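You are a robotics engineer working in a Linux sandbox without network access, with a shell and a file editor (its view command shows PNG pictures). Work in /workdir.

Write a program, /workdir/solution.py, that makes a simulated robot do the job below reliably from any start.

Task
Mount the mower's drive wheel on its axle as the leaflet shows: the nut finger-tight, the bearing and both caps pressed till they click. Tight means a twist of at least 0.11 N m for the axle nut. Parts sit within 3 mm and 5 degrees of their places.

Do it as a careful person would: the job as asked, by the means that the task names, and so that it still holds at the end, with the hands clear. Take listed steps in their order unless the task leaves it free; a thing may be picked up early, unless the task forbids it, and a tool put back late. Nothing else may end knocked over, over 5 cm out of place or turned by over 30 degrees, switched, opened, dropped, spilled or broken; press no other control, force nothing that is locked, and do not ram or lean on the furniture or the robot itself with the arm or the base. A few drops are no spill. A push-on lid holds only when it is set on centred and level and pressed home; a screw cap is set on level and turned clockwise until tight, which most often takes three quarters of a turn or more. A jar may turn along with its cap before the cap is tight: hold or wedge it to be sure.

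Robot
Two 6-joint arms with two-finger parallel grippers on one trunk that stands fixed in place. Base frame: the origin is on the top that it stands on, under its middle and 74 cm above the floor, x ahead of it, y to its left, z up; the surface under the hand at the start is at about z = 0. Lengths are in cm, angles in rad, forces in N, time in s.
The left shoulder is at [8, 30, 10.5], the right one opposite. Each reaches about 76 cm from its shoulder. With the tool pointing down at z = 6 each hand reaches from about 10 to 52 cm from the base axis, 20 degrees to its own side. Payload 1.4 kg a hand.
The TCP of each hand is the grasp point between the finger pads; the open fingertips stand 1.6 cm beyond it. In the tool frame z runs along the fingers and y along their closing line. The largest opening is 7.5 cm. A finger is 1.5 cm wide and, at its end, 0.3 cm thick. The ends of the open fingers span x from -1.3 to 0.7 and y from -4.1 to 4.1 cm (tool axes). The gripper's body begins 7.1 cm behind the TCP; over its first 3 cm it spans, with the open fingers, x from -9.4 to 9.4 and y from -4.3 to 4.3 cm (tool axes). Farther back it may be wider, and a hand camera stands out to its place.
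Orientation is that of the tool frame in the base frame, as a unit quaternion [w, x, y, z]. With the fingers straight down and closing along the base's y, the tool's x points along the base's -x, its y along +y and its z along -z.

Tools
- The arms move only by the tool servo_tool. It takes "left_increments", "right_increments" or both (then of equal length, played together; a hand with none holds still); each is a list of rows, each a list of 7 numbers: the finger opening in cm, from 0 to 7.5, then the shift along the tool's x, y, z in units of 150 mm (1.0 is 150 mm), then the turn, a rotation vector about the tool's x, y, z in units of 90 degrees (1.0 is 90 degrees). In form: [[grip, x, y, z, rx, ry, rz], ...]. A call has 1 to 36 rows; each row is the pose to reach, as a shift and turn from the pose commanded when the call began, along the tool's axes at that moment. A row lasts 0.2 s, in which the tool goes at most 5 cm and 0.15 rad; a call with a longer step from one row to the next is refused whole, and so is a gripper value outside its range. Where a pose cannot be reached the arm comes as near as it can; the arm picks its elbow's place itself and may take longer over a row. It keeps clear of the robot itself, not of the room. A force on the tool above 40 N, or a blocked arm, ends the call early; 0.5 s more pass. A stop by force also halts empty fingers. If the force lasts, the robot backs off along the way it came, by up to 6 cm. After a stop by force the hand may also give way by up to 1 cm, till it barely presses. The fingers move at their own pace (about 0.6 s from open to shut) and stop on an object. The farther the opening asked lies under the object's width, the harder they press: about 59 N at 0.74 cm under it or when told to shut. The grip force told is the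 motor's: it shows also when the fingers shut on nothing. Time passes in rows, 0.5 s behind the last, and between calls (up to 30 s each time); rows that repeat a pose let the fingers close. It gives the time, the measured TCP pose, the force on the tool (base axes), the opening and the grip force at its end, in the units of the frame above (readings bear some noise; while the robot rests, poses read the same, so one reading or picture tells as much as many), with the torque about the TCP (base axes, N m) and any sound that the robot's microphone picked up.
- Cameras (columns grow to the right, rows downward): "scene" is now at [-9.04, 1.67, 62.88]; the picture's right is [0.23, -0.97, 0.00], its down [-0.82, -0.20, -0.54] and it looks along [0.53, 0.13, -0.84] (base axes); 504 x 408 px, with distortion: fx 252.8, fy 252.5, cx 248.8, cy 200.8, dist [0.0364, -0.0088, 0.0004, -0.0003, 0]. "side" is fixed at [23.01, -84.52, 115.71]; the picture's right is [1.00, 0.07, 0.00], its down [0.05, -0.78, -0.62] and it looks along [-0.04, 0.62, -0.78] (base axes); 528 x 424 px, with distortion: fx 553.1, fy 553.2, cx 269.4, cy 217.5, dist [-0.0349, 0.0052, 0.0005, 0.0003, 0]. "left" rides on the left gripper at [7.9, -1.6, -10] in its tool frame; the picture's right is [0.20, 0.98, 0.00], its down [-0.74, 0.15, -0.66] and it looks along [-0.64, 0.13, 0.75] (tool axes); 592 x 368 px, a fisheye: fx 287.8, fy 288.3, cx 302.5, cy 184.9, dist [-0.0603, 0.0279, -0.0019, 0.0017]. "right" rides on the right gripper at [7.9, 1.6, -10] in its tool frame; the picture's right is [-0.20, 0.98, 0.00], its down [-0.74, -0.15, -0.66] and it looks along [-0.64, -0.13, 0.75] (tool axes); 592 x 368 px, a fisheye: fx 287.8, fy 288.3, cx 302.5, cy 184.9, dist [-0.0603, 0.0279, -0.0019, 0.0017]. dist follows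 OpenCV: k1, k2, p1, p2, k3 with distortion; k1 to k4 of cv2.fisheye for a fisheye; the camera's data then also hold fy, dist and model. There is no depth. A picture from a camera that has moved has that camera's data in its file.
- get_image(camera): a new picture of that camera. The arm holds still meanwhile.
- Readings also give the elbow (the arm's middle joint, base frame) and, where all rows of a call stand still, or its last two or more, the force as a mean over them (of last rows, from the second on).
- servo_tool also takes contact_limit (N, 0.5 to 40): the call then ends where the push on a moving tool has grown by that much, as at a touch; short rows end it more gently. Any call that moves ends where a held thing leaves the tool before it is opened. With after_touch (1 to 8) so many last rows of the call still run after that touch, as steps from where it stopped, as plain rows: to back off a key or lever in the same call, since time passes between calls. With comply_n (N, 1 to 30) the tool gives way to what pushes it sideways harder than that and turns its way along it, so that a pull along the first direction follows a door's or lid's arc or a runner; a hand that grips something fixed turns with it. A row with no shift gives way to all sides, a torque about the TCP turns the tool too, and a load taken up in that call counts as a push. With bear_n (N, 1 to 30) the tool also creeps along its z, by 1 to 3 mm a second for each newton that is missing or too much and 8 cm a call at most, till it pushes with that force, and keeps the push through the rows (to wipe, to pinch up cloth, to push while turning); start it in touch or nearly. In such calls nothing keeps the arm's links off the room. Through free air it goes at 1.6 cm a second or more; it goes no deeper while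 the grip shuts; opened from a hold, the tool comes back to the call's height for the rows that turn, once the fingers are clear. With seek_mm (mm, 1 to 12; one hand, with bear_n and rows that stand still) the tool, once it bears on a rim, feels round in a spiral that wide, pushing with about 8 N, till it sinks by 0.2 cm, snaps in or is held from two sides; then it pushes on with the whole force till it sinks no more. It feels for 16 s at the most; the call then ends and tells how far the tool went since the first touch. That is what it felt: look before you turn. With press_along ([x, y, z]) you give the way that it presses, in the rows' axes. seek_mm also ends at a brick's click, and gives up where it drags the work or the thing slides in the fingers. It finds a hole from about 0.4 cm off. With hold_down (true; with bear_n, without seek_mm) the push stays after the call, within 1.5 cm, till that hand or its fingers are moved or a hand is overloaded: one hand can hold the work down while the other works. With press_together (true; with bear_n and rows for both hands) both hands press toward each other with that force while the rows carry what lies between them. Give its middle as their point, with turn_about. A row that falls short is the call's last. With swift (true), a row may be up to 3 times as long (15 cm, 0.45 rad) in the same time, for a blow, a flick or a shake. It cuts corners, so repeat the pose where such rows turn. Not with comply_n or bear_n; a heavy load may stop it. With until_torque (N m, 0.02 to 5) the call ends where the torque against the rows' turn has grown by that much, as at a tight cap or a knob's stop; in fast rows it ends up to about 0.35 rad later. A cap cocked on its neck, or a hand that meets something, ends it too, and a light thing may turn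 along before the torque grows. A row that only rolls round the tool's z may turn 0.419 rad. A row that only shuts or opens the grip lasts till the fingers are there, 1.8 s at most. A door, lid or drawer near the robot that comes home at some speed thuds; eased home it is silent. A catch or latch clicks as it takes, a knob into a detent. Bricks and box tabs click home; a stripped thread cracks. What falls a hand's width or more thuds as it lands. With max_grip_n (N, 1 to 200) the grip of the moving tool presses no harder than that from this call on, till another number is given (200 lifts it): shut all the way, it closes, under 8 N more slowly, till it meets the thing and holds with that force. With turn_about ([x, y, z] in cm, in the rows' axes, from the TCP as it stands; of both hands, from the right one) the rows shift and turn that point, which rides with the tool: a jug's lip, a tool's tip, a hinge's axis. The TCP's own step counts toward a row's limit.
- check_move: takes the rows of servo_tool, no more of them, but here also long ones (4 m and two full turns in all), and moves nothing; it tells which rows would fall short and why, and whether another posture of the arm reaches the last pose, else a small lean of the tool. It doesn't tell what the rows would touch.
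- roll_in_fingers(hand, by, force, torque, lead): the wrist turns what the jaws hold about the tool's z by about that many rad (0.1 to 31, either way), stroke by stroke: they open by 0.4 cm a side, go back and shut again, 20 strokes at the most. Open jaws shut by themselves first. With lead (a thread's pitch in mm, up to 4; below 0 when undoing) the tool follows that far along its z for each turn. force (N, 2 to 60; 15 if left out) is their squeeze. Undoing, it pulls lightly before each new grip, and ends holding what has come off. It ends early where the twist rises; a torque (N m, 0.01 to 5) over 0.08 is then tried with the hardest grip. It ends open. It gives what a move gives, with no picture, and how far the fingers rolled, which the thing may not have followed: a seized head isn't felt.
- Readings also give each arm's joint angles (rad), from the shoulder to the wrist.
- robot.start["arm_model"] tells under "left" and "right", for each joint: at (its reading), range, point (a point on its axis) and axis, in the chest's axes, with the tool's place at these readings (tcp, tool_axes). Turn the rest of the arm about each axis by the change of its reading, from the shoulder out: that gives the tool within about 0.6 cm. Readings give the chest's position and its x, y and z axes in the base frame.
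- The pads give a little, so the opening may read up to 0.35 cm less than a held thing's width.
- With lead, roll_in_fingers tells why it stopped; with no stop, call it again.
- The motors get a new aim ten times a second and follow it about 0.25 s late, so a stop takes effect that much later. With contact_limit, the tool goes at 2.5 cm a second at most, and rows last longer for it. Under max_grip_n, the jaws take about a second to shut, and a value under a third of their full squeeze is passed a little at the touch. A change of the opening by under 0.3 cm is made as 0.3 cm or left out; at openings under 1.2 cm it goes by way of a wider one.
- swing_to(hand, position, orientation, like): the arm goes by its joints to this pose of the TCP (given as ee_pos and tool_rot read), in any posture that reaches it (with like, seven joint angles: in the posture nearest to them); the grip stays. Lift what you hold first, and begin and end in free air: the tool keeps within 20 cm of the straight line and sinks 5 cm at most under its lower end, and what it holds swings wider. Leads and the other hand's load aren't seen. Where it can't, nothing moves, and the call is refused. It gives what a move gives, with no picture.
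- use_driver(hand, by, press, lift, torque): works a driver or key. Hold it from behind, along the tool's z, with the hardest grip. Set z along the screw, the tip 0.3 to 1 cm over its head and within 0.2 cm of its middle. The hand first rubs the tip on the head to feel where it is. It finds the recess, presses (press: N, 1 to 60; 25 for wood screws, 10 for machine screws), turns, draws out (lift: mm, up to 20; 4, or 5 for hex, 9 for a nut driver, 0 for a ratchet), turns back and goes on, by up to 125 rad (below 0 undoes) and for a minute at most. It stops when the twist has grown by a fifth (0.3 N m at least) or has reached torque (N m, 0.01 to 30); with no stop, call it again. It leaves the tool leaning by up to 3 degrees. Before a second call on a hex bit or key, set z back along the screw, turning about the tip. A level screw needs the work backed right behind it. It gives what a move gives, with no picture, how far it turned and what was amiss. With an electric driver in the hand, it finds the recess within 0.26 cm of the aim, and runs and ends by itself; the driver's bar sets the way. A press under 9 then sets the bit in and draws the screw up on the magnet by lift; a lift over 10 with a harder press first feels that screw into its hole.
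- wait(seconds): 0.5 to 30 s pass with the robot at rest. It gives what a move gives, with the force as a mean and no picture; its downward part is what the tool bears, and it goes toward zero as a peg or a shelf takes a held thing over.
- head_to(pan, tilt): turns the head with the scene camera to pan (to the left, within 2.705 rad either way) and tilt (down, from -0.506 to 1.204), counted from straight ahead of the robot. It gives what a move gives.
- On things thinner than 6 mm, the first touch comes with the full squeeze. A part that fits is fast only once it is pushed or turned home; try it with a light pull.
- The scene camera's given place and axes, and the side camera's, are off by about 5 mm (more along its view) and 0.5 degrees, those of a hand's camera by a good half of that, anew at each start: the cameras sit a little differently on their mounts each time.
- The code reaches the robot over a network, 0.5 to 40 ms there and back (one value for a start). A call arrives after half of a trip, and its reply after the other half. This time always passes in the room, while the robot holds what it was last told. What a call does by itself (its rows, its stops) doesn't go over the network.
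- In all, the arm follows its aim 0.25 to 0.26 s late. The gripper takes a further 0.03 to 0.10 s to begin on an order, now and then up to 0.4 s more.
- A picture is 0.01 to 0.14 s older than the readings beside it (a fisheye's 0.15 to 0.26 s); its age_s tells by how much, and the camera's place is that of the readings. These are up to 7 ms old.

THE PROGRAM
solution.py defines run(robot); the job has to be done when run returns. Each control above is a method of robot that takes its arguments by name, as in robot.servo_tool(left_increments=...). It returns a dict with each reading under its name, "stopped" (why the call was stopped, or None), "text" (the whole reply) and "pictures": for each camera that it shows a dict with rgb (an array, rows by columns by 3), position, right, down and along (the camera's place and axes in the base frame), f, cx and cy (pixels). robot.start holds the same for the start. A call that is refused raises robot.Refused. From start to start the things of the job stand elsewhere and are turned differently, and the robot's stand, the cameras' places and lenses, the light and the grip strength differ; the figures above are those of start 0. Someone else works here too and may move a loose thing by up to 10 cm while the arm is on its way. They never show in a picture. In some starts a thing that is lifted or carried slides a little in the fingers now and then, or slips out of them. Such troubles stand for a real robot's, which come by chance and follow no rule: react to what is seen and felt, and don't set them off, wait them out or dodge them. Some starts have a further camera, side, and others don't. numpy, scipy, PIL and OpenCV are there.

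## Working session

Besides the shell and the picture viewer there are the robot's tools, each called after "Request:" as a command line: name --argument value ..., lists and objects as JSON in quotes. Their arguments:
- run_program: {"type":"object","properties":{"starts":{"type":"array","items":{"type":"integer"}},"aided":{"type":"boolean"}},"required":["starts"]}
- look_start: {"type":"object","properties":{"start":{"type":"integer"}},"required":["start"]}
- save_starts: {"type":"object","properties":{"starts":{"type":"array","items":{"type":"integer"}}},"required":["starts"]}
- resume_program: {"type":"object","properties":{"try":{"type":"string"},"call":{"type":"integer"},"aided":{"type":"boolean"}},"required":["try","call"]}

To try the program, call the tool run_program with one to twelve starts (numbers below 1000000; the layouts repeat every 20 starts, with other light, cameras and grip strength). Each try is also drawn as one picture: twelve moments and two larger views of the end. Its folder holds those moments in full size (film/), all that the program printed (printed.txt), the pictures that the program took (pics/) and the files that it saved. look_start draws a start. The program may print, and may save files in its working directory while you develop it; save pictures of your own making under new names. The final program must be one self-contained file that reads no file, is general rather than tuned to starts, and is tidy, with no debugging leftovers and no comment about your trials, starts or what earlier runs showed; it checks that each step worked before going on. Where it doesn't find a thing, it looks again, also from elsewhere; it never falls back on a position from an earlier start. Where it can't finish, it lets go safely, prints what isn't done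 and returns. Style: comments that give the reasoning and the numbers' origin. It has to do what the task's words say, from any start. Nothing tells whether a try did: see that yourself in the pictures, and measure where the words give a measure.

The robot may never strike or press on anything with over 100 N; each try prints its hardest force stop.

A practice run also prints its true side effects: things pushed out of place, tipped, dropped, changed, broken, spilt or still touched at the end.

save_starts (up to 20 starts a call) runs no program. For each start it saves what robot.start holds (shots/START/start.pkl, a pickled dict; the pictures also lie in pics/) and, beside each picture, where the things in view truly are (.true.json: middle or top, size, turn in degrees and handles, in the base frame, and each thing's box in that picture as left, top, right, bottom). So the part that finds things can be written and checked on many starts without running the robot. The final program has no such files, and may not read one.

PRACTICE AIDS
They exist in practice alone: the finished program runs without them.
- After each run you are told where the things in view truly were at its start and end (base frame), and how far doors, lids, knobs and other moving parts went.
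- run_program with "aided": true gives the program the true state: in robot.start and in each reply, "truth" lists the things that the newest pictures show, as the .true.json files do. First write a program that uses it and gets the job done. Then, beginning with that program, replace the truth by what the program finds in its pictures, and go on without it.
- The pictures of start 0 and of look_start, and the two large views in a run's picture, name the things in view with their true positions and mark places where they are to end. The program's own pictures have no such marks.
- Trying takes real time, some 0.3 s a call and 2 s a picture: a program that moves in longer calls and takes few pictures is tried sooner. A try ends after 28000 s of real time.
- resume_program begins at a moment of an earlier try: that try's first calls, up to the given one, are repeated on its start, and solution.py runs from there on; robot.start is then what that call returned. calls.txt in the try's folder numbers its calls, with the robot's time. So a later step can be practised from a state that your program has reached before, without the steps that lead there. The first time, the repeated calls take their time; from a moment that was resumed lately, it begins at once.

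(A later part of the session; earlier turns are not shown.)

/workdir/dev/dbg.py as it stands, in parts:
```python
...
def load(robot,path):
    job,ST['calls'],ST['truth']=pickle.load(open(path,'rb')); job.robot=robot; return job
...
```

```bash
cd /workdir && for s in 11 17; do echo == $s; cat runs/034_start$s/printed.txt | head -40; grep -n "TROUBLE\|choose\|believe\|== saved" runs/034_start$s/log.txt | head -80; done
```

```text
== 11
Trouble: the pinion gear is not where it was seen
Trouble: the drive wheel is not gripped: the opening is 4.72 cm
Trouble: the left arm was stopped: stopped in row 7 (left hand): the held thing left the tool; the commanded pose is now the measured one
Trouble: the right arm was stopped: stopped in row 22 (right hand): the held thing left the tool; the commanded pose is now the measured one
Trouble: the axle nut is not where it was seen
Trouble: the axle nut is not where it was seen
Trouble: the axle nut is not where it was seen
Trouble: the axle nut is not where it was seen
Trouble: the axle nut is not where it was seen
Trouble: the axle nut is not where it was seen
Stopped: no attempt with the axle nut worked
Not mounted: axle nut, hub cap
4:[6 6s] believe dust shield [34.3 -3.9] 0.89
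5:[6 6s] believe pinion cap [ 13.8 -13.3] 0.98
6:[6 6s] believe wheel bearing [44.4 22.8] 0.99
7:[6 6s] believe axle nut [ 37.  -31.2] 0.92
8:[6 6s] believe hub cap [ 24.5 -23. ] 1.0
66:[46 95s] believe dust shield [34.8 -4.5] 0.99
67:[46 95s] believe pinion gear [18.7  8.2] 1.0
68:[46 95s] believe pinion cap [ 14.  -14.4] 1.0
69:[46 95s] believe drive wheel [33.7 46.9] 0.78
70:[46 95s] believe wheel bearing [45.4 22.7] 0.99
71:[46 95s] believe axle nut [ 37.  -31.2] 0.96
72:[46 95s] believe hub cap [ 24.5 -23. ] 1.0
73:[46 95s] == saved surveyed at call 46 real 259
75:[47 95s] choose pinion gear 17 right False lean 0
79:[52 126s] TROUBLE pinion gear the pinion gear is not where it was seen
80:[56 130s] believe pinion gear [19.4 15.6] 0.74
81:[57 130s] choose pinion gear 23 right False lean 24
85:[61 142s] choose pinion gear 23 right False lean 0
101:[81 174s] == saved before_dust_shield at call 81 real 407
103:[82 174s] choose dust shield 10 left True lean 8
108:[88 191s] choose dust shield 8 left True lean 8
144:[120 237s] == saved before_pinion_gear at call 120 real 514
145:[121 237s] choose pinion gear 4 left True lean 0
149:[124 240s] choose pinion gear 4 left True lean 0
181:[148 272s] == saved before_pinion_cap at call 148 real 573
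182:[149 272s] choose pinion cap 7 left True lean 8
186:[152 277s] choose pinion cap 6 left True lean 8
222:[184 318s] == saved before_drive_wheel at call 184 real 634
223:[185 318s] choose drive wheel 6 left True lean 8
227:[188 322s] choose drive wheel 6 left True lean 8
233:[200 336s] TROUBLE drive wheel the drive wheel is not gripped: the opening is 4.72 cm
234:[204 339s] choose drive wheel 6 left True lean 8
238:[207 341s] choose drive wheel 6 left True lean 8
247:[216 353s] TROUBLE drive wheel the left arm was stopped: stopped in row 7 (left hand): the held thing left the tool; the commanded pose is now the measured one
253:[229 369s] believe drive wheel [32.8 45.6] 0.78
254:[230 369s] choose drive wheel 6 left True lean 8
258:[233 373s] choose drive wheel 6 left True lean 8
290:[257 406s] == saved before_wheel_bearing at call 257 real 749
291:[258 406s] choose wheel bearing 64 left False lean 48
295:[261 413s] choose wheel bearing 129 left False lean 24
312:[282 448s] choose wheel bearing 5 left True lean 0
316:[285 453s] choose wheel bearing 5 left True lean 0
359:[321 502s] == saved before_axle_nut at call 321 real 872
360:[322 502s] choose axle nut 13 right False lean 0
365:[326 512s] choose axle nut 13 right False lean 0
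377:[343 533s] TROUBLE axle nut the right arm was stopped: stopped in row 22 (right hand): the held thing left the tool; the commanded pose is now the measured one
378:[347 537s] believe axle nut [19.   0.7] 0.96
380:[348 537s] choose axle nut 7 left True lean 0
384:[353 556s] TROUBLE axle nut the axle nut is not where it was seen
404:[395 626s] believe axle nut [18.2  0.5] 0.5
406:[396 626s] choose axle nut 7 left True lean 0
409:[399 636s] TROUBLE axle nut the axle nut is not where it was seen
429:[441 706s] believe axle nut [13.8 15.1] 0.37
431:[442 706s] choose axle nut 61 left False lean 12
434:[445 717s] TROUBLE axle nut the axle nut is not where it was seen
454:[487 786s] believe axle nut [ 34. -47.] 0.27
455:[488 786s] choose axle nut 35 right False lean 24
458:[491 796s] TROUBLE axle nut the axle nut is not where it was seen
478:[533 864s] believe axle nut [18.2  0.5] 0.25
480:[534 864s] choose axle nut 7 left True lean 0
483:[537 875s] TROUBLE axle nut the axle nut is not where it was seen
503:[579 946s] believe axle nut [ 40.3 -61.2] 0.29
504:[580 946s] choose axle nut 91 right False lean 8
507:[582 951s] TROUBLE axle nut the axle nut is not where it was seen
== 17
Trouble: the hub cap is not where it was seen
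Trouble: something keeps the left hand from [41.2 13.5  2.2]
Trouble: something keeps the left hand from [41.2 13.3  2.3]
Trouble: something keeps the left hand from [41.1 13.3  2.3]
Trouble: something keeps the left hand from [41.1 13.3  2.3]
Trouble: something keeps the left hand from [41.1 13.3  2.3]
Trouble: something keeps the left hand from [41.1 13.3  2.2]
Trouble: something keeps the left hand from [41.3 13.6  2.3]
Stopped: no attempt with the wheel bearing worked
Not mounted: wheel bearing, axle nut, hub cap
4:[6 6s] believe dust shield [29.4 -3.9] 0.86
5:[6 6s] believe pinion gear [ 19.6 -18.7] 0.98
6:[6 6s] believe pinion cap [ 39.5 -17.3] 0.99
7:[6 6s] believe wheel bearing [42.4 12.8] 0.97
8:[6 6s] believe axle nut [ 13.2 -18.7] 0.96
9:[6 6s] believe hub cap [7.5 9.6] 0.92
67:[46 99s] believe dust shield [29.9 -4. ] 0.98
68:[46 99s] believe pinion gear [ 20.1 -19. ] 0.98
69:[46 99s] believe pinion cap [ 40.  -17.3] 1.0
70:[46 99s] believe wheel bearing [42.4 12.8] 0.98
71:[46 99s] believe axle nut [ 13.2 -18.7] 0.99
72:[46 99s] believe hub cap [ 6.1 10.1] 0.92
73:[46 99s] == saved surveyed at call 46 real 289
79:[56 131s] believe drive wheel [30.1 49.8] 0.89
80:[57 131s] choose hub cap 17 left False lean 16
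83:[60 141s] TROUBLE hub cap the hub cap is not where it was seen
84:[63 145s] believe hub cap [6.  7.8] 0.73
85:[63 145s] == saved before_dust_shield at call 63 real 352
86:[64 145s] choose dust shield 8 left True lean 0
90:[67 150s] choose dust shield 14 left True lean 0
126:[97 199s] == saved before_pinion_gear at call 97 real 443
127:[98 199s] choose pinion gear 9 left True lean 16
131:[101 204s] choose pinion gear 8 left True lean 16
163:[128 239s] == saved before_pinion_cap at call 128 real 504
164:[129 239s] choose pinion cap 13 right False lean 0
169:[133 252s] choose pinion cap 13 right False lean 0
186:[154 285s] choose pinion cap 2 left True lean 0
190:[158 293s] choose pinion cap 2 left True lean 0
227:[187 331s] == saved before_drive_wheel at call 187 real 621
228:[188 331s] choose drive wheel 5 left True lean 0
232:[191 336s] choose drive wheel 5 left True lean 0
264:[216 370s] == saved before_wheel_bearing at call 216 real 675
265:[217 370s] choose wheel bearing 532 left False lean 32
269:[220 376s] choose wheel bearing 533 left False lean 32
275:[230 388s] TROUBLE wheel bearing something keeps the left hand from [41.2 13.5  2.2]
276:[234 393s] choose wheel bearing 534 left False lean 32
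280:[237 397s] choose wheel bearing 492 left False lean 32
286:[247 409s] TROUBLE wheel bearing something keeps the left hand from [41.2 13.3  2.3]
287:[251 415s] choose wheel bearing 494 left False lean 32
291:[254 418s] choose wheel bearing 492 left False lean 32
297:[264 431s] TROUBLE wheel bearing something keeps the left hand from [41.1 13.3  2.3]
298:[268 436s] choose wheel bearing 494 left False lean 32
302:[271 440s] choose wheel bearing 488 left False lean 32
308:[281 452s] TROUBLE wheel bearing something keeps the left hand from [41.1 13.3  2.3]
309:[285 457s] choose wheel bearing 493 left False lean 32
313:[288 461s] choose wheel bearing 491 left False lean 32
319:[298 473s] TROUBLE wheel bearing something keeps the left hand from [41.1 13.3  2.3]
320:[302 478s] choose wheel bearing 494 left False lean 32
324:[305 482s] choose wheel bearing 496 left False lean 32
330:[315 495s] TROUBLE wheel bearing something keeps the left hand from [41.1 13.3  2.2]
331:[319 500s] choose wheel bearing 367 left False lean 48
335:[322 506s] choose wheel bearing 529 left False lean 32
341:[332 522s] TROUBLE wheel bearing something keeps the left hand from [41.3 13.6  2.3]
```

```bash
cd /workdir && cat dev/dbg.py; ls runs/034_start11 runs/034_start11/fits | head -150; sed -n 360,392p runs/034_start11/log.txt | cut -c1-220
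```

```text
import sys,pickle,time,os,json
sys.path.insert(0,'/workdir/dev')
import core
from core import *
np.set_printoptions(suppress=True,precision=3,linewidth=220)
Part.__reduce__=lambda s:(part_named,(s.name,))
def part_named(n): return [p for p in core.PARTS if p.name==n][0]
ST=dict(f=None,calls=0,shots=0,n=0,truth={},t0=time.time())
def log(self,*a):
    if ST['f'] is None: ST['f']=open('log.txt','w')
    print(f"[{ST['calls']} {self.reply['time_s']:.0f}s]",*a,file=ST['f'],flush=True)
def note(self,name,args,reply):
    ST['calls']+=1
    if time.time()-ST['t0']>ST.get('limit',900): raise SystemExit('real-time guard')
    for t in reply.get('truth') or []: ST['truth'][t['name']]=t
    if name=='get_image': return
    if name=='check_move':
        if 'every row' not in reply['text']: log(self,'   check',reply['text'][:150])
        return
    for k in reply:
        if 'out of reach' in k: log(self,'   SHORT',k[:5],reply[k])
    extra={k:v for k,v in reply.items() if not k.startswith(('left','right','chest','head','time','text','truth','pict','stopped','arm_m'))}
    if reply.get('stopped') or extra or name not in('servo_tool','head_to') or any(k for k in args if not k.endswith('increments')):
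        log(self,'   call',name,{k:v for k,v in args.items() if not k.endswith('increments')},'stopped:',reply.get('stopped'),extra)
def record(self,arm,cam):
    ST['shots']+=1; os.makedirs('cams',exist_ok=True)
    d=dict(cam.__dict__); d['rgb']=cam.rgb.astype(np.uint8); d.pop('hidden'); d['side']=arm.side if arm else 'scene'; d['truth']=dict(ST['truth'])
    if arm: d.update(error=arm.error.copy(),load=arm.load and arm.load.name,hold=arm.hold)
    cam.number=ST['shots']; pickle.dump(d,open(f"cams/{ST['shots']:03d}.pkl",'wb'))
def show(self,cam,tag,fit,zoom=None):
    ST['n']+=1; os.makedirs('fits',exist_ok=True)
    log(self,f"  fit {ST['n']} pic {getattr(cam,'number',0)} {tag}: share {fit.share:.2f} seen {fit.seen:.2f}",np.round(twist(fit.pose)*[1,1,1,57.3,57.3,57.3],2))
    uv=cam.project(fit.points); lo=np.clip(uv.min(0)-25,0,[500,300]).astype(int); hi=np.clip(uv.max(0)+25,lo+20,cam.rgb.shape[1::-1]).astype(int)
    sc=min(5,560/(hi-lo)[0],400/(hi-lo)[1])
    im=cv2.resize(np.clip(cam.rgb[lo[1]:hi[1],lo[0]:hi[0],::-1]*1.4,0,255).astype(np.uint8),None,fx=sc,fy=sc,interpolation=cv2.INTER_CUBIC)
    seen=cam.sees(uv)
    for u,ok,s in zip(uv,fit.agree,seen):
        if np.abs(u).max()<3000: cv2.circle(im,tuple(np.round((u-lo+.5)*sc-.5).astype(int).tolist()),1,(0,255,0) if ok else (255,0,255) if s else (255,128,0),-1)
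    if cam.fisheye: im=im[::-1,::-1]
    cv2.imwrite(f"fits/{ST['n']:03d}_{tag.replace(' ','_')}.png",im)
    pickle.dump((getattr(cam,'number',0),tag,inv(cam.pose)@fit.pose,cam.hidden.astype(bool),fit.share),open(f"fits/{ST['n']:03d}.pkl",'wb'))
def save(job,name):
    r,job.robot=job.robot,None; rep=job.reply; job.reply={k:v for k,v in rep.items() if k!='pictures'}
    pickle.dump((job,ST['calls'],ST['truth']),open(f'state_{name}.pkl','wb')); job.robot=r; job.reply=rep
    job.log('== saved',name,'at call',ST['calls'],'real',round(time.time()-ST['t0']))
def load(robot,path):
    job,ST['calls'],ST['truth']=pickle.load(open(path,'rb')); job.robot=robot; return job
Bench.log=log; Bench.note=note; Bench.record=record; Bench.show=show; Bench.save=save
def tr(job,name):
    t=ST['truth'][name]; job.log('TRUTH',name,t['centre'],t['yaw'],t['tilt'],t['foot_top_z'])
def cheat(job,part):
    job.call('get_image',camera='scene'); t=ST['truth'][part.name]; job.places[part]=Place(*t['centre'][:2],rad(t['yaw']+{SHIELD:90,NUT:30}.get(part,0)))
def fetch(job,part):
    for k in range(3):
        try: return job.fetch(part)
        except Trouble as e:
            job.log('TROUBLE',e); a=job.busy; a.line(raised(a.wanted,2)); cheat(job,part)
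def peek(job,part):
    job.busy.look(); tr(job,part.name)
runs/034_start11:
calls.txt
cams
film
film.png
fits
log.txt
pics
printed.txt
solution.py
state_before_axle_nut.pkl
state_before_drive_wheel.pkl
state_before_dust_shield.pkl
state_before_pinion_cap.pkl
state_before_pinion_gear.pkl
state_before_wheel_bearing.pkl
state_surveyed.pkl

runs/034_start11/fits:
001.pkl
001_board.png
002.pkl
002_base.png
003.pkl
003_fingers.png
004.pkl
004_base.png
005.pkl
005_fingers.png
006.pkl
006_base.png
007.pkl
007_fingers.png
008.pkl
008_base.png
009.pkl
009_fingers.png
010.pkl
010_base.png
011.pkl
011_fingers.png
012.pkl
012_base.png
013.pkl
013_fingers.png
014.pkl
014_base.png
015.pkl
015_fingers.png
016.pkl
016_base.png
017.pkl
017_fingers.png
018.pkl
018_base.png
019.pkl
019_fingers.png
020.pkl
020_base.png
021.pkl
021_fingers.png
022.pkl
022_base.png
023.pkl
023_fingers.png
024.pkl
024_base.png
025.pkl
025_fingers.png
026.pkl
026_pinion_gear.png
027.pkl
027_pinion_gear.png
028.pkl
028_pinion_gear.png
029.pkl
029_held_pinion_gear.png
030.pkl
030_held_pinion_gear.png
031.pkl
031_held_pinion_gear.png
032.pkl
032_dust_shield.png
033.pkl
033_dust_shield.png
034.pkl
034_held_dust_shield.png
035.pkl
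035_held_dust_shield.png
036.pkl
036_held_dust_shield.png
037.pkl
037_seat.png
038.pkl
038_held_dust_shield.png
039.pkl
039_seat.png
040.pkl
040_seat.png
041.pkl
041_seated_dust_shield.png
042.pkl
042_pinion_gear.png
043.pkl
043_pinion_gear.png
044.pkl
044_held_pinion_gear.png
045.pkl
045_held_pinion_gear.png
046.pkl
046_held_pinion_gear.png
047.pkl
047_seat.png
048.pkl
048_held_pinion_gear.png
049.pkl
049_seat.png
050.pkl
050_seat.png
051.pkl
051_seated_pinion_gear.png
052.pkl
052_pinion_cap.png
053.pkl
053_pinion_cap.png
054.pkl
054_held_pinion_cap.png
055.pkl
055_held_pinion_cap.png
056.pkl
056_held_pinion_cap.png
057.pkl
057_seat.png
058.pkl
058_held_pinion_cap.png
059.pkl
059_seat.png
060.pkl
060_seat.png
061.pkl
061_seated_pinion_cap.png
062.pkl
062_drive_wheel.png
063.pkl
063_drive_wheel.png
064.pkl
064_drive_wheel.png
065.pkl
065_drive_wheel.png
066.pkl
[322 502s] choose axle nut 13 right False lean 0
[322 502s]   travel left 54 [[11.2, 49.3, 15.0]]
[323 508s]   travel right 43 [[11.2, -49.3, 15.0], [33.0, -31.0, 8.0], [36.9, -31.2, 5.8]]
[325 512s]   fit 92 pic 79 axle nut: share 1.00 seen 1.00 [ 37.64 -30.99   0.13   0.11  -0.1    5.24]
[325 512s] calibrate right [0.4 1.6 0.6 3.5 0.5 2.2 0.5 2.8 0.6 1.4 1.5 0.8] dq [ 0.6  -0.18  0.6  -2.89 -0.27  2.72  0.52  0.7 ] foot [-0.65  0.18 -0.08] [-0.16 -1.1 ] mount [-0.25  0.28 -0.67] last [ 37.63  -30.992   0
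[326 512s] choose axle nut 13 right False lean 0
[326 512s]   travel right 3 [[37.6, -31.0, 4.5]]
[330 518s]   settled 1 [-0.2   0.1  -0.26 -0.13 -0.38  0.01] lag [ -0.4  27.2 -23.1   8.3  -2.   -4.6]
[331 518s]   fit 93 pic 80 axle nut: share 0.98 seen 1.00 [ 37.57 -31.01   0.13   0.13  -0.14   4.48]
[331 518s] calibrate right [1.7 0.6 3.4 0.5 2.2 0.5 2.9 0.6 1.5 1.5 0.9 1. ] dq [ 0.64 -0.16  0.55 -2.85 -0.22  2.74  0.52  0.69] foot [-0.64  0.18 -0.1 ] [-0.14 -1.06] mount [-0.25  0.28 -0.67] last [ 37.612 -30.992   0
[337 524s]   settled 4 [-0.03  0.01 -0.08  0.12 -0.27 -0.17] lag [ -4.3  -2.3 -11.6   7.8  -5.    1.1]
[339 525s]   load moved [ 0.03 -0.05 -0.01 -0.03 -0.11  0.08] opening 1.6
[339 525s]   fit 94 pic 81 held axle nut: share 0.97 seen 0.60 [ 37.59 -31.03   0.17  -0.12  -0.14   4.73]
[341 527s]   load moved [-0.02  0.01  0.    0.09  0.19 -0.35] opening 1.6
[341 527s]   fit 95 pic 82 held axle nut: share 1.00 seen 0.60 [ 37.11 -30.93   2.58   0.08   0.82   4.45]
[342 527s]   travel right 58 [[37.6, -31.0, 5.0], [12.0, 2.9, 8.0], [12.0, 2.9, 4.4]]
[343 533s]    call servo_tool {} stopped: stopped in row 22 (right hand): the held thing left the tool; the commanded pose is now the measured one {}
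[343 533s] TROUBLE axle nut the right arm was stopped: stopped in row 22 (right hand): the held thing left the tool; the commanded pose is now the measured one
[347 537s] believe axle nut [19.   0.7] 0.96
[348 537s]    check left hand would fall short: row 5, 6, 7 (row 5: joint 6 at its end (1 is at the shoulder); short by 5.8 cm and 2.601 rad; no clear posture reaches the
[348 537s] choose axle nut 7 left True lean 0
[348 537s]   travel right 77 [[15.0, -4.5, 8.1], [11.2, -49.3, 15.0], [11.2, -49.3, 15.0]]
[350 546s]   travel left 77 [[11.2, 49.3, 15.0], [14.5, 10.8, 15.5], [19.0, 0.7, 5.8]]
[353 556s]   fit 96 pic 84 axle nut: share 0.44 seen 1.00 [18.31  0.64  0.12 -0.07 -0.01  9.77]
[353 556s] TROUBLE axle nut the axle nut is not where it was seen
[357 560s]   travel left 77 [[17.1, 5.4, 12.0], [11.2, 49.3, 15.0], [11.2, 49.3, 15.0]]
[360 571s]    call head_to {'pan': 0, 'tilt': 0.95} stopped: None {}
[362 572s]    call head_to {'pan': 0.8, 'tilt': 0.95} stopped: None {}
[364 575s]    call head_to {'pan': -0.8, 'tilt': 0.95} stopped: None {}
[365 575s]   travel left 6 [[16.0, 47.3, 16.0]]
[367 578s]   travel left 13 [[23.3, 40.0, 16.0]]
[369 581s]   travel left 12 [[26.0, 30.0, 16.0]]
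[371 584s]   travel left 15 [[26.0, 30.0, 16.0], [22.4, 18.5, 16.0], [22.4, 18.5, 16.0]]
```

View /workdir/start0/pics/000_scene.png

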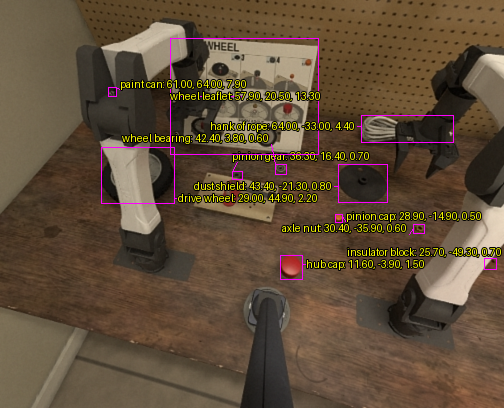

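```bash
cd /workdir && python3 dev/mont.py runs/034_start11/fits/096_axle_nut.png runs/034_start11/fits/097_axle_nut.png runs/034_start11/fits/092_axle_nut.png runs/034_start11/fits/094_held_axle_nut.png -o /tmp/m.png -c 2; grep -n "left the tool" runs/03[2-4]*/log.txt | grep TROUBLE | cut -c1-200
```

```text
runs/032_start12/log.txt:351:[295 434s] TROUBLE axle nut the right arm was stopped: stopped in row 7 (right hand): the held thing left the tool; the commanded pose is now the measured one
runs/034_start108/log.txt:156:[118 230s] TROUBLE pinion gear the left arm was stopped: stopped in row 6 (left hand): the held thing left the tool; the commanded pose is now the measured one
runs/034_start11/log.txt:247:[216 353s] TROUBLE drive wheel the left arm was stopped: stopped in row 7 (left hand): the held thing left the tool; the commanded pose is now the measured one
runs/034_start11/log.txt:377:[343 533s] TROUBLE axle nut the right arm was stopped: stopped in row 22 (right hand): the held thing left the tool; the commanded pose is now the measured one
runs/034_start15/log.txt:277:[224 358s] TROUBLE wheel bearing the right arm was stopped: stopped in row 6 (right hand): the held thing left the tool; the commanded pose is now the measured one
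```

View /tmp/m.png

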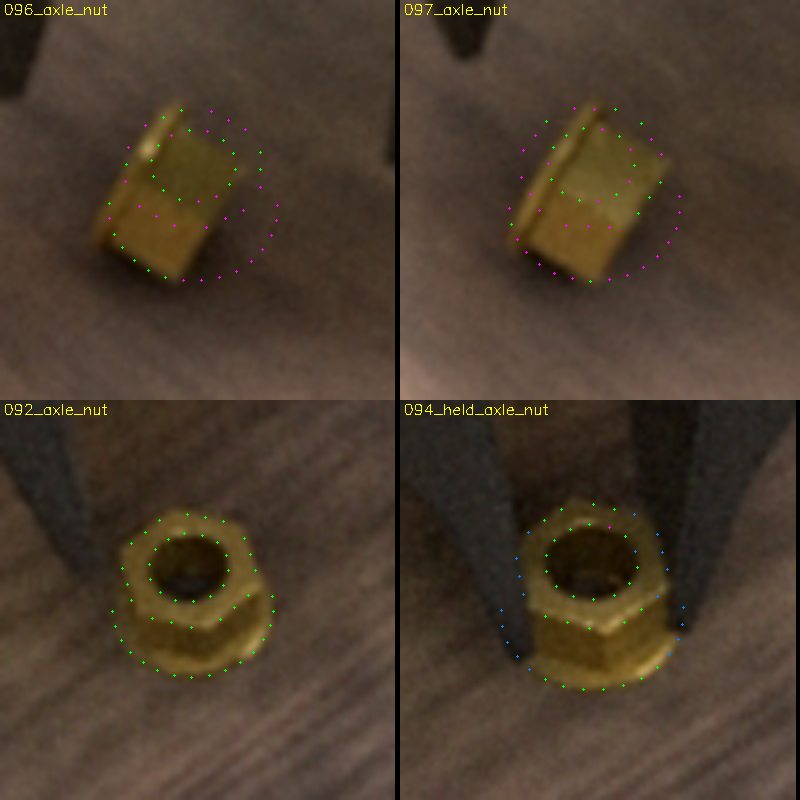

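```bash
cd /workdir && for s in 15 16; do echo == $s; grep -n -B14 "not gripped" runs/034_start$s/log.txt | grep -v calibrate | cut -c1-200; done; grep -n -B22 -A5 "not between" runs/033_start108/printed.txt | head; sed -n 1,30p runs/034_start11/log.txt | grep -v calibrate | cut -c1-200
```

```text
== 15
343-[294 456s]   press 10 [31.45 26.1   9.    0.28  3.12 -0.  ] F [0.5, 0.1, 8.5] [-0.05, 0.0, 0.01] clicks 0
344-[295 457s]    call servo_tool {} stopped: None {'heard': 'snap'}
345-[295 457s]   press 16 [31.45 26.04  8.87  0.28  3.12 -0.01] F [0.3, 0.0, 16.2] [-0.09, 0.09, 0.03] clicks 1
346-[297 462s] == saved before_axle_nut at call 297 real 832
347-[298 462s] choose axle nut 7 left True lean 0
348-[298 462s]   travel left 52 [[31.4, 26.1, 15.5], [22.2, -9.1, 5.8], [22.2, -9.1, 5.8]]
349-[300 466s]   fit 90 pic 77 axle nut: share 1.00 seen 1.00 [22.48 -9.2  -0.1   0.11 -0.22 21.02]
351-[301 466s] choose axle nut 7 left True lean 0
352-[301 466s]   travel left 6 [[22.5, -9.2, 4.4]]
353-[304 472s]   settled 1 [ 0.03  0.01  0.29 -0.35  0.08 -0.1 ] lag [ 3.3  8.3  6.2 -4.9  3.2 -3.4]
354-[305 472s]   fit 91 pic 78 axle nut: share 0.98 seen 1.00 [22.5  -9.23 -0.03 -0.1  -0.3  20.72]
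356-[307 475s]   settled 1 [-0.06 -0.01 -0.09 -0.01  0.05 -0.13] lag [ 1.1 15.5  3.6 -3.3  2.6 -2.1]
357:[309 476s] TROUBLE axle nut the axle nut is not gripped: the opening is 1.91 cm
== 16
318-[285 473s]    call servo_tool {} stopped: None {'heard': 'snap'}
319-[285 473s]   press 22 [33.31 27.3   8.78 -0.55 -3.09 -0.  ] F [-1.6, -0.5, 20.0] [-0.03, 0.25, 0.01] clicks 1
320-[287 478s] == saved before_axle_nut at call 287 real 816
321-[288 478s] choose axle nut 114 left True lean 0
322-[288 478s]   travel left 213 [[33.3, 27.3, 15.5], [46.9, 20.5, 8.0], [50.3, 19.7, 5.8]]
323-[290 483s]   fit 77 pic 76 axle nut: share 0.92 seen 1.00 [50.16 21.3  -0.19 -0.19 -0.12 16.37]
325-[291 483s]    check left hand would fall short: row 6, 7 (row 6: joint 6 at its end (1 is at the shoulder); short by 1.0 cm and 2.025 rad; another posture of the arm reac
326-[291 483s] choose axle nut 121 left True lean 0
327-[291 483s]   travel left 447 [[46.9, 20.5, 8.0], [32.5, 24.8, 19.0], [50.2, 21.3, 4.3]]
328-[295 496s]   settled 1 [ 0.06 -0.04  0.06 -0.24 -0.1  -0.07] lag [ 0.9  6.5  3.4 -1.8 -1.3  0.6]
329-[296 496s]   fit 78 pic 77 axle nut: share 0.88 seen 1.00 [49.98 21.19  0.08  0.12 -0.1  14.9 ]
331-[301 501s]   settled 4 [-0.    0.05 -0.09  0.24 -0.04 -0.01] lag [ 1.9 -0.2  2.7 -6.8 -2.2  0.8]
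332:[303 503s] TROUBLE axle nut the axle nut is not gripped: the opening is 1.92 cm
1-Trouble: the right arm was stopped: stopped in row 7 (right hand): the held thing left the tool; the commanded pose is now the measured one
2:Trouble: the axle nut is not between the fingers
3-The drive wheel is mounted.
[1 1s]    call head_to {'pan': 0, 'tilt': 0.95} stopped: None {}
[3 3s]    call head_to {'pan': 0.8, 'tilt': 0.95} stopped: None {}
[5 6s]    call head_to {'pan': -0.8, 'tilt': 0.95} stopped: None {}
[6 6s] believe dust shield [34.3 -3.9] 0.89
[6 6s] believe pinion cap [ 13.8 -13.3] 0.98
[6 6s] believe wheel bearing [44.4 22.8] 0.99
[6 6s] believe axle nut [ 37.  -31.2] 0.92
[6 6s] believe hub cap [ 24.5 -23. ] 1.0
[6 6s]   travel left 32 [[33.0, 29.6, 19.0], [25.3, 24.8, 16.0], [25.3, 24.8, 16.0]]
[8 10s]   travel left 39 [[25.3, 24.8, 16.0], [11.2, 49.3, 15.0], [11.2, 49.3, 15.0]]
[9 15s]   travel right 21 [[25.3, -24.8, 16.0]]
[11 19s]   travel right 38 [[25.3, -24.8, 16.0], [11.2, -49.3, 15.0], [11.2, -49.3, 15.0]]
[13 25s]    call head_to {'pan': 0, 'tilt': 0.95} stopped: None {}
[15 27s]    call head_to {'pan': 0.8, 'tilt': 0.95} stopped: None {}
[17 30s]    call head_to {'pan': -0.8, 'tilt': 0.95} stopped: None {}
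[18 30s]   fit 1 pic 6 board: share 0.92 seen 1.00 [26.12 16.44 -0.   -0.    0.02  0.01]
[18 30s]   travel right 82 [[11.2, -49.3, 15.0], [14.4, -10.7, 15.5], [21.1, 4.9, 15.0]]
[21 41s]   fit 2 pic 9 base: share 0.95 seen 0.99 [26.49 15.04 -0.78 -2.27  0.8   2.25]
[21 41s]   fit 3 pic 9 fingers: share 0.99 seen 1.00 [ 20.81   5.05  14.63 -94.91 144.66   7.06]
[21 41s]   travel right 11 [[19.1, 0.3, 20.0]]
[23 46s]   fit 4 pic 10 base: share 0.96 seen 1.00 [26.07 16.44  0.09 -0.12 -0.06  0.43]
[23 46s]   fit 5 pic 10 fingers: share 0.93 seen 1.00 [ 18.96   0.32  19.76 -86.96 132.32  18.83]
[23 46s]   travel right 12 [[16.5, 6.9, 14.0]]
[25 49s]   fit 6 pic 11 base: share 0.95 seen 0.92 [26.04 16.54  0.02  0.07 -0.37  0.49]
[25 49s]   fit 7 pic 11 fingers: share 0.95 seen 1.00 [ 16.55   6.66  14.29 -75.77 144.55  -2.41]
[25 49s]   travel right 7 [[21.1, 4.9, 13.5]]
[27 52s]   fit 8 pic 12 base: share 0.95 seen 0.70 [26.04 16.39  0.12 -0.26  0.52  0.07]
```

View /workdir/runs/034_start11/film.png

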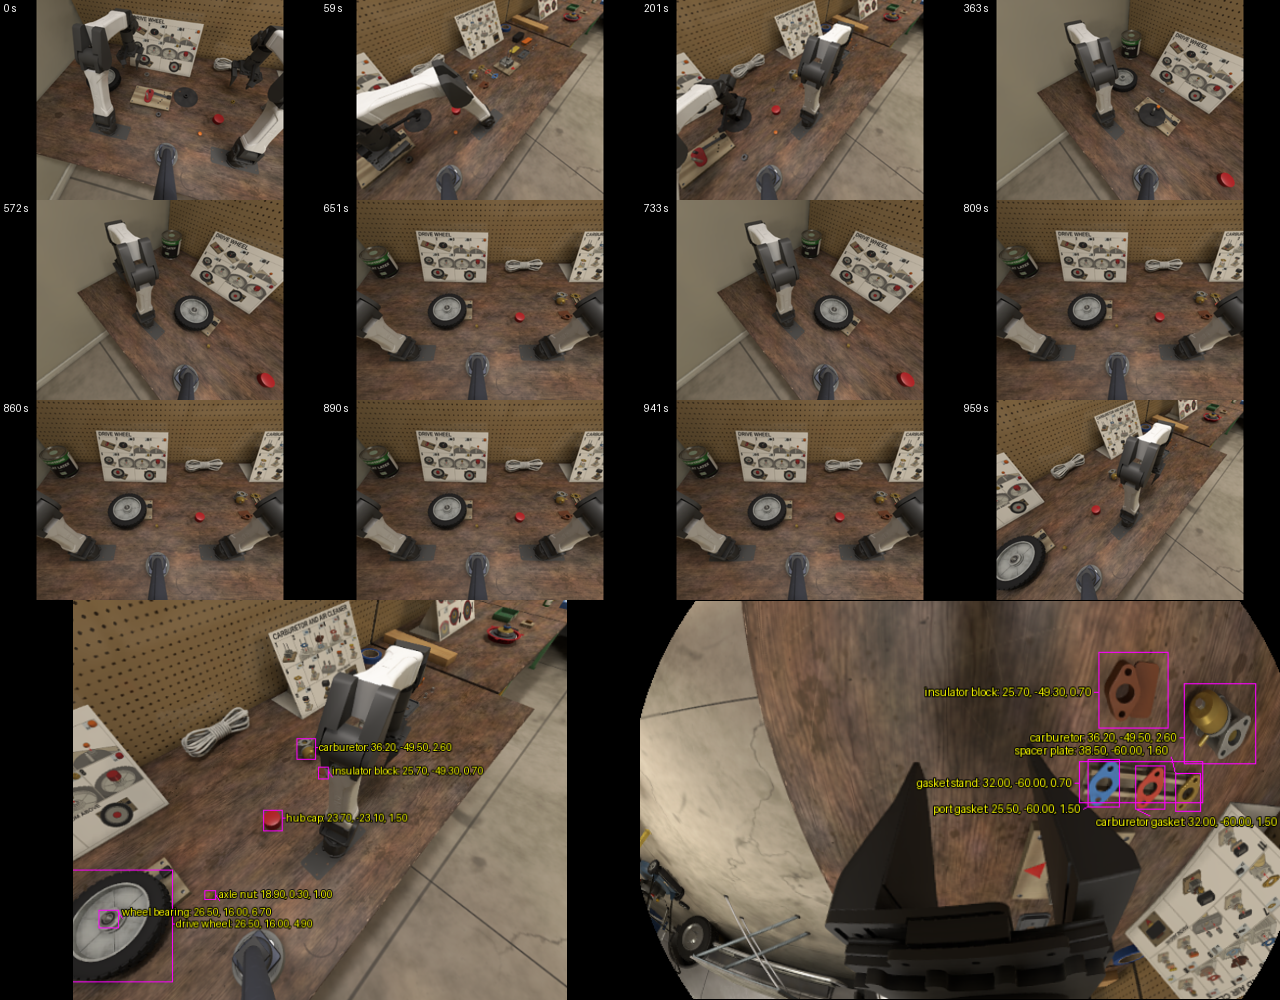

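```bash
cd /workdir && cat > dev/crop.py <<'E'
import sys,pickle,cv2,numpy as np
# crop.py out run:n:cx,cy,half ...
ims=[]
for a in sys.argv[2:]:
    p=a.split(':'); d=pickle.load(open(f'/workdir/runs/{p[0]}/cams/{int(p[1]):03d}.pkl','rb')); im=d['rgb'][...,::-1]
    if len(p)>2:
        x,y,h=map(int,p[2].split(',')); im=cv2.resize(im[max(y-h,0):y+h,max(x-h,0):x+h],(400,400),interpolation=cv2.INTER_CUBIC)
    im=np.clip(im*1.4,0,255).astype(np.uint8)
    if d['fisheye']: im=im[::-1,::-1]
    im=np.ascontiguousarray(im); cv2.putText(im,a,(3,12),0,.4,(0,255,255)); ims.append(im)
c=3 if len(ims[0][0])<=400 else 2
while len(ims)%c: ims.append(ims[0]*0)
cv2.imwrite(sys.argv[1],np.vstack([np.hstack(ims[i:i+c]) for i in range(0,len(ims),c)]))
E
python3 dev/crop.py /tmp/m.png 034_start15:79:300,170,45 034_start15:82:300,170,45 034_start15:78:300,170,45 034_start16:78:300,170,45 034_start16:81:300,170,45 034_start16:77:300,170,45; grep -n "fit .* pic 8[0-3]" runs/034_start15/log.txt runs/034_start16/log.txt | cut -c1-200
```

```text
runs/034_start15/log.txt:360:[315 483s]   fit 92 pic 80 axle nut: share 0.98 seen 1.00 [22.61 -9.15 -0.03 -0.19 -0.19 65.91]
runs/034_start15/log.txt:365:[321 490s]   fit 93 pic 81 axle nut: share 0.96 seen 1.00 [22.66 -9.09  0.05  0.03 -0.12 65.93]
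runs/034_start15/log.txt:369:[328 497s]   fit 94 pic 82 held axle nut: share 0.87 seen 0.65 [22.54 -9.18  0.08  0.1   0.05 65.95]
runs/034_start15/log.txt:371:[330 499s]   fit 95 pic 83 held axle nut: share 0.90 seen 0.65 [22.49 -8.91  2.21  1.13  0.71 66.04]
runs/034_start16/log.txt:340:[314 517s]   fit 80 pic 80 axle nut: share 0.69 seen 1.00 [50.21 21.85  0.08 -0.22  0.17 32.03]
runs/034_start16/log.txt:344:[318 521s]   fit 81 pic 81 held axle nut: share 0.69 seen 0.73 [50.03 21.53  0.08 -0.8   0.23 30.2 ]
runs/034_start16/log.txt:346:[320 523s]   fit 82 pic 82 held axle nut: share 0.72 seen 0.67 [49.77 21.64  2.25  1.15  0.33 30.24]
runs/034_start16/log.txt:349:[324 532s]   fit 83 pic 83 held axle nut: share 0.59 seen 0.67 [ 18.03  54.27   2.82   1.24  -0.5  -19.96]
```

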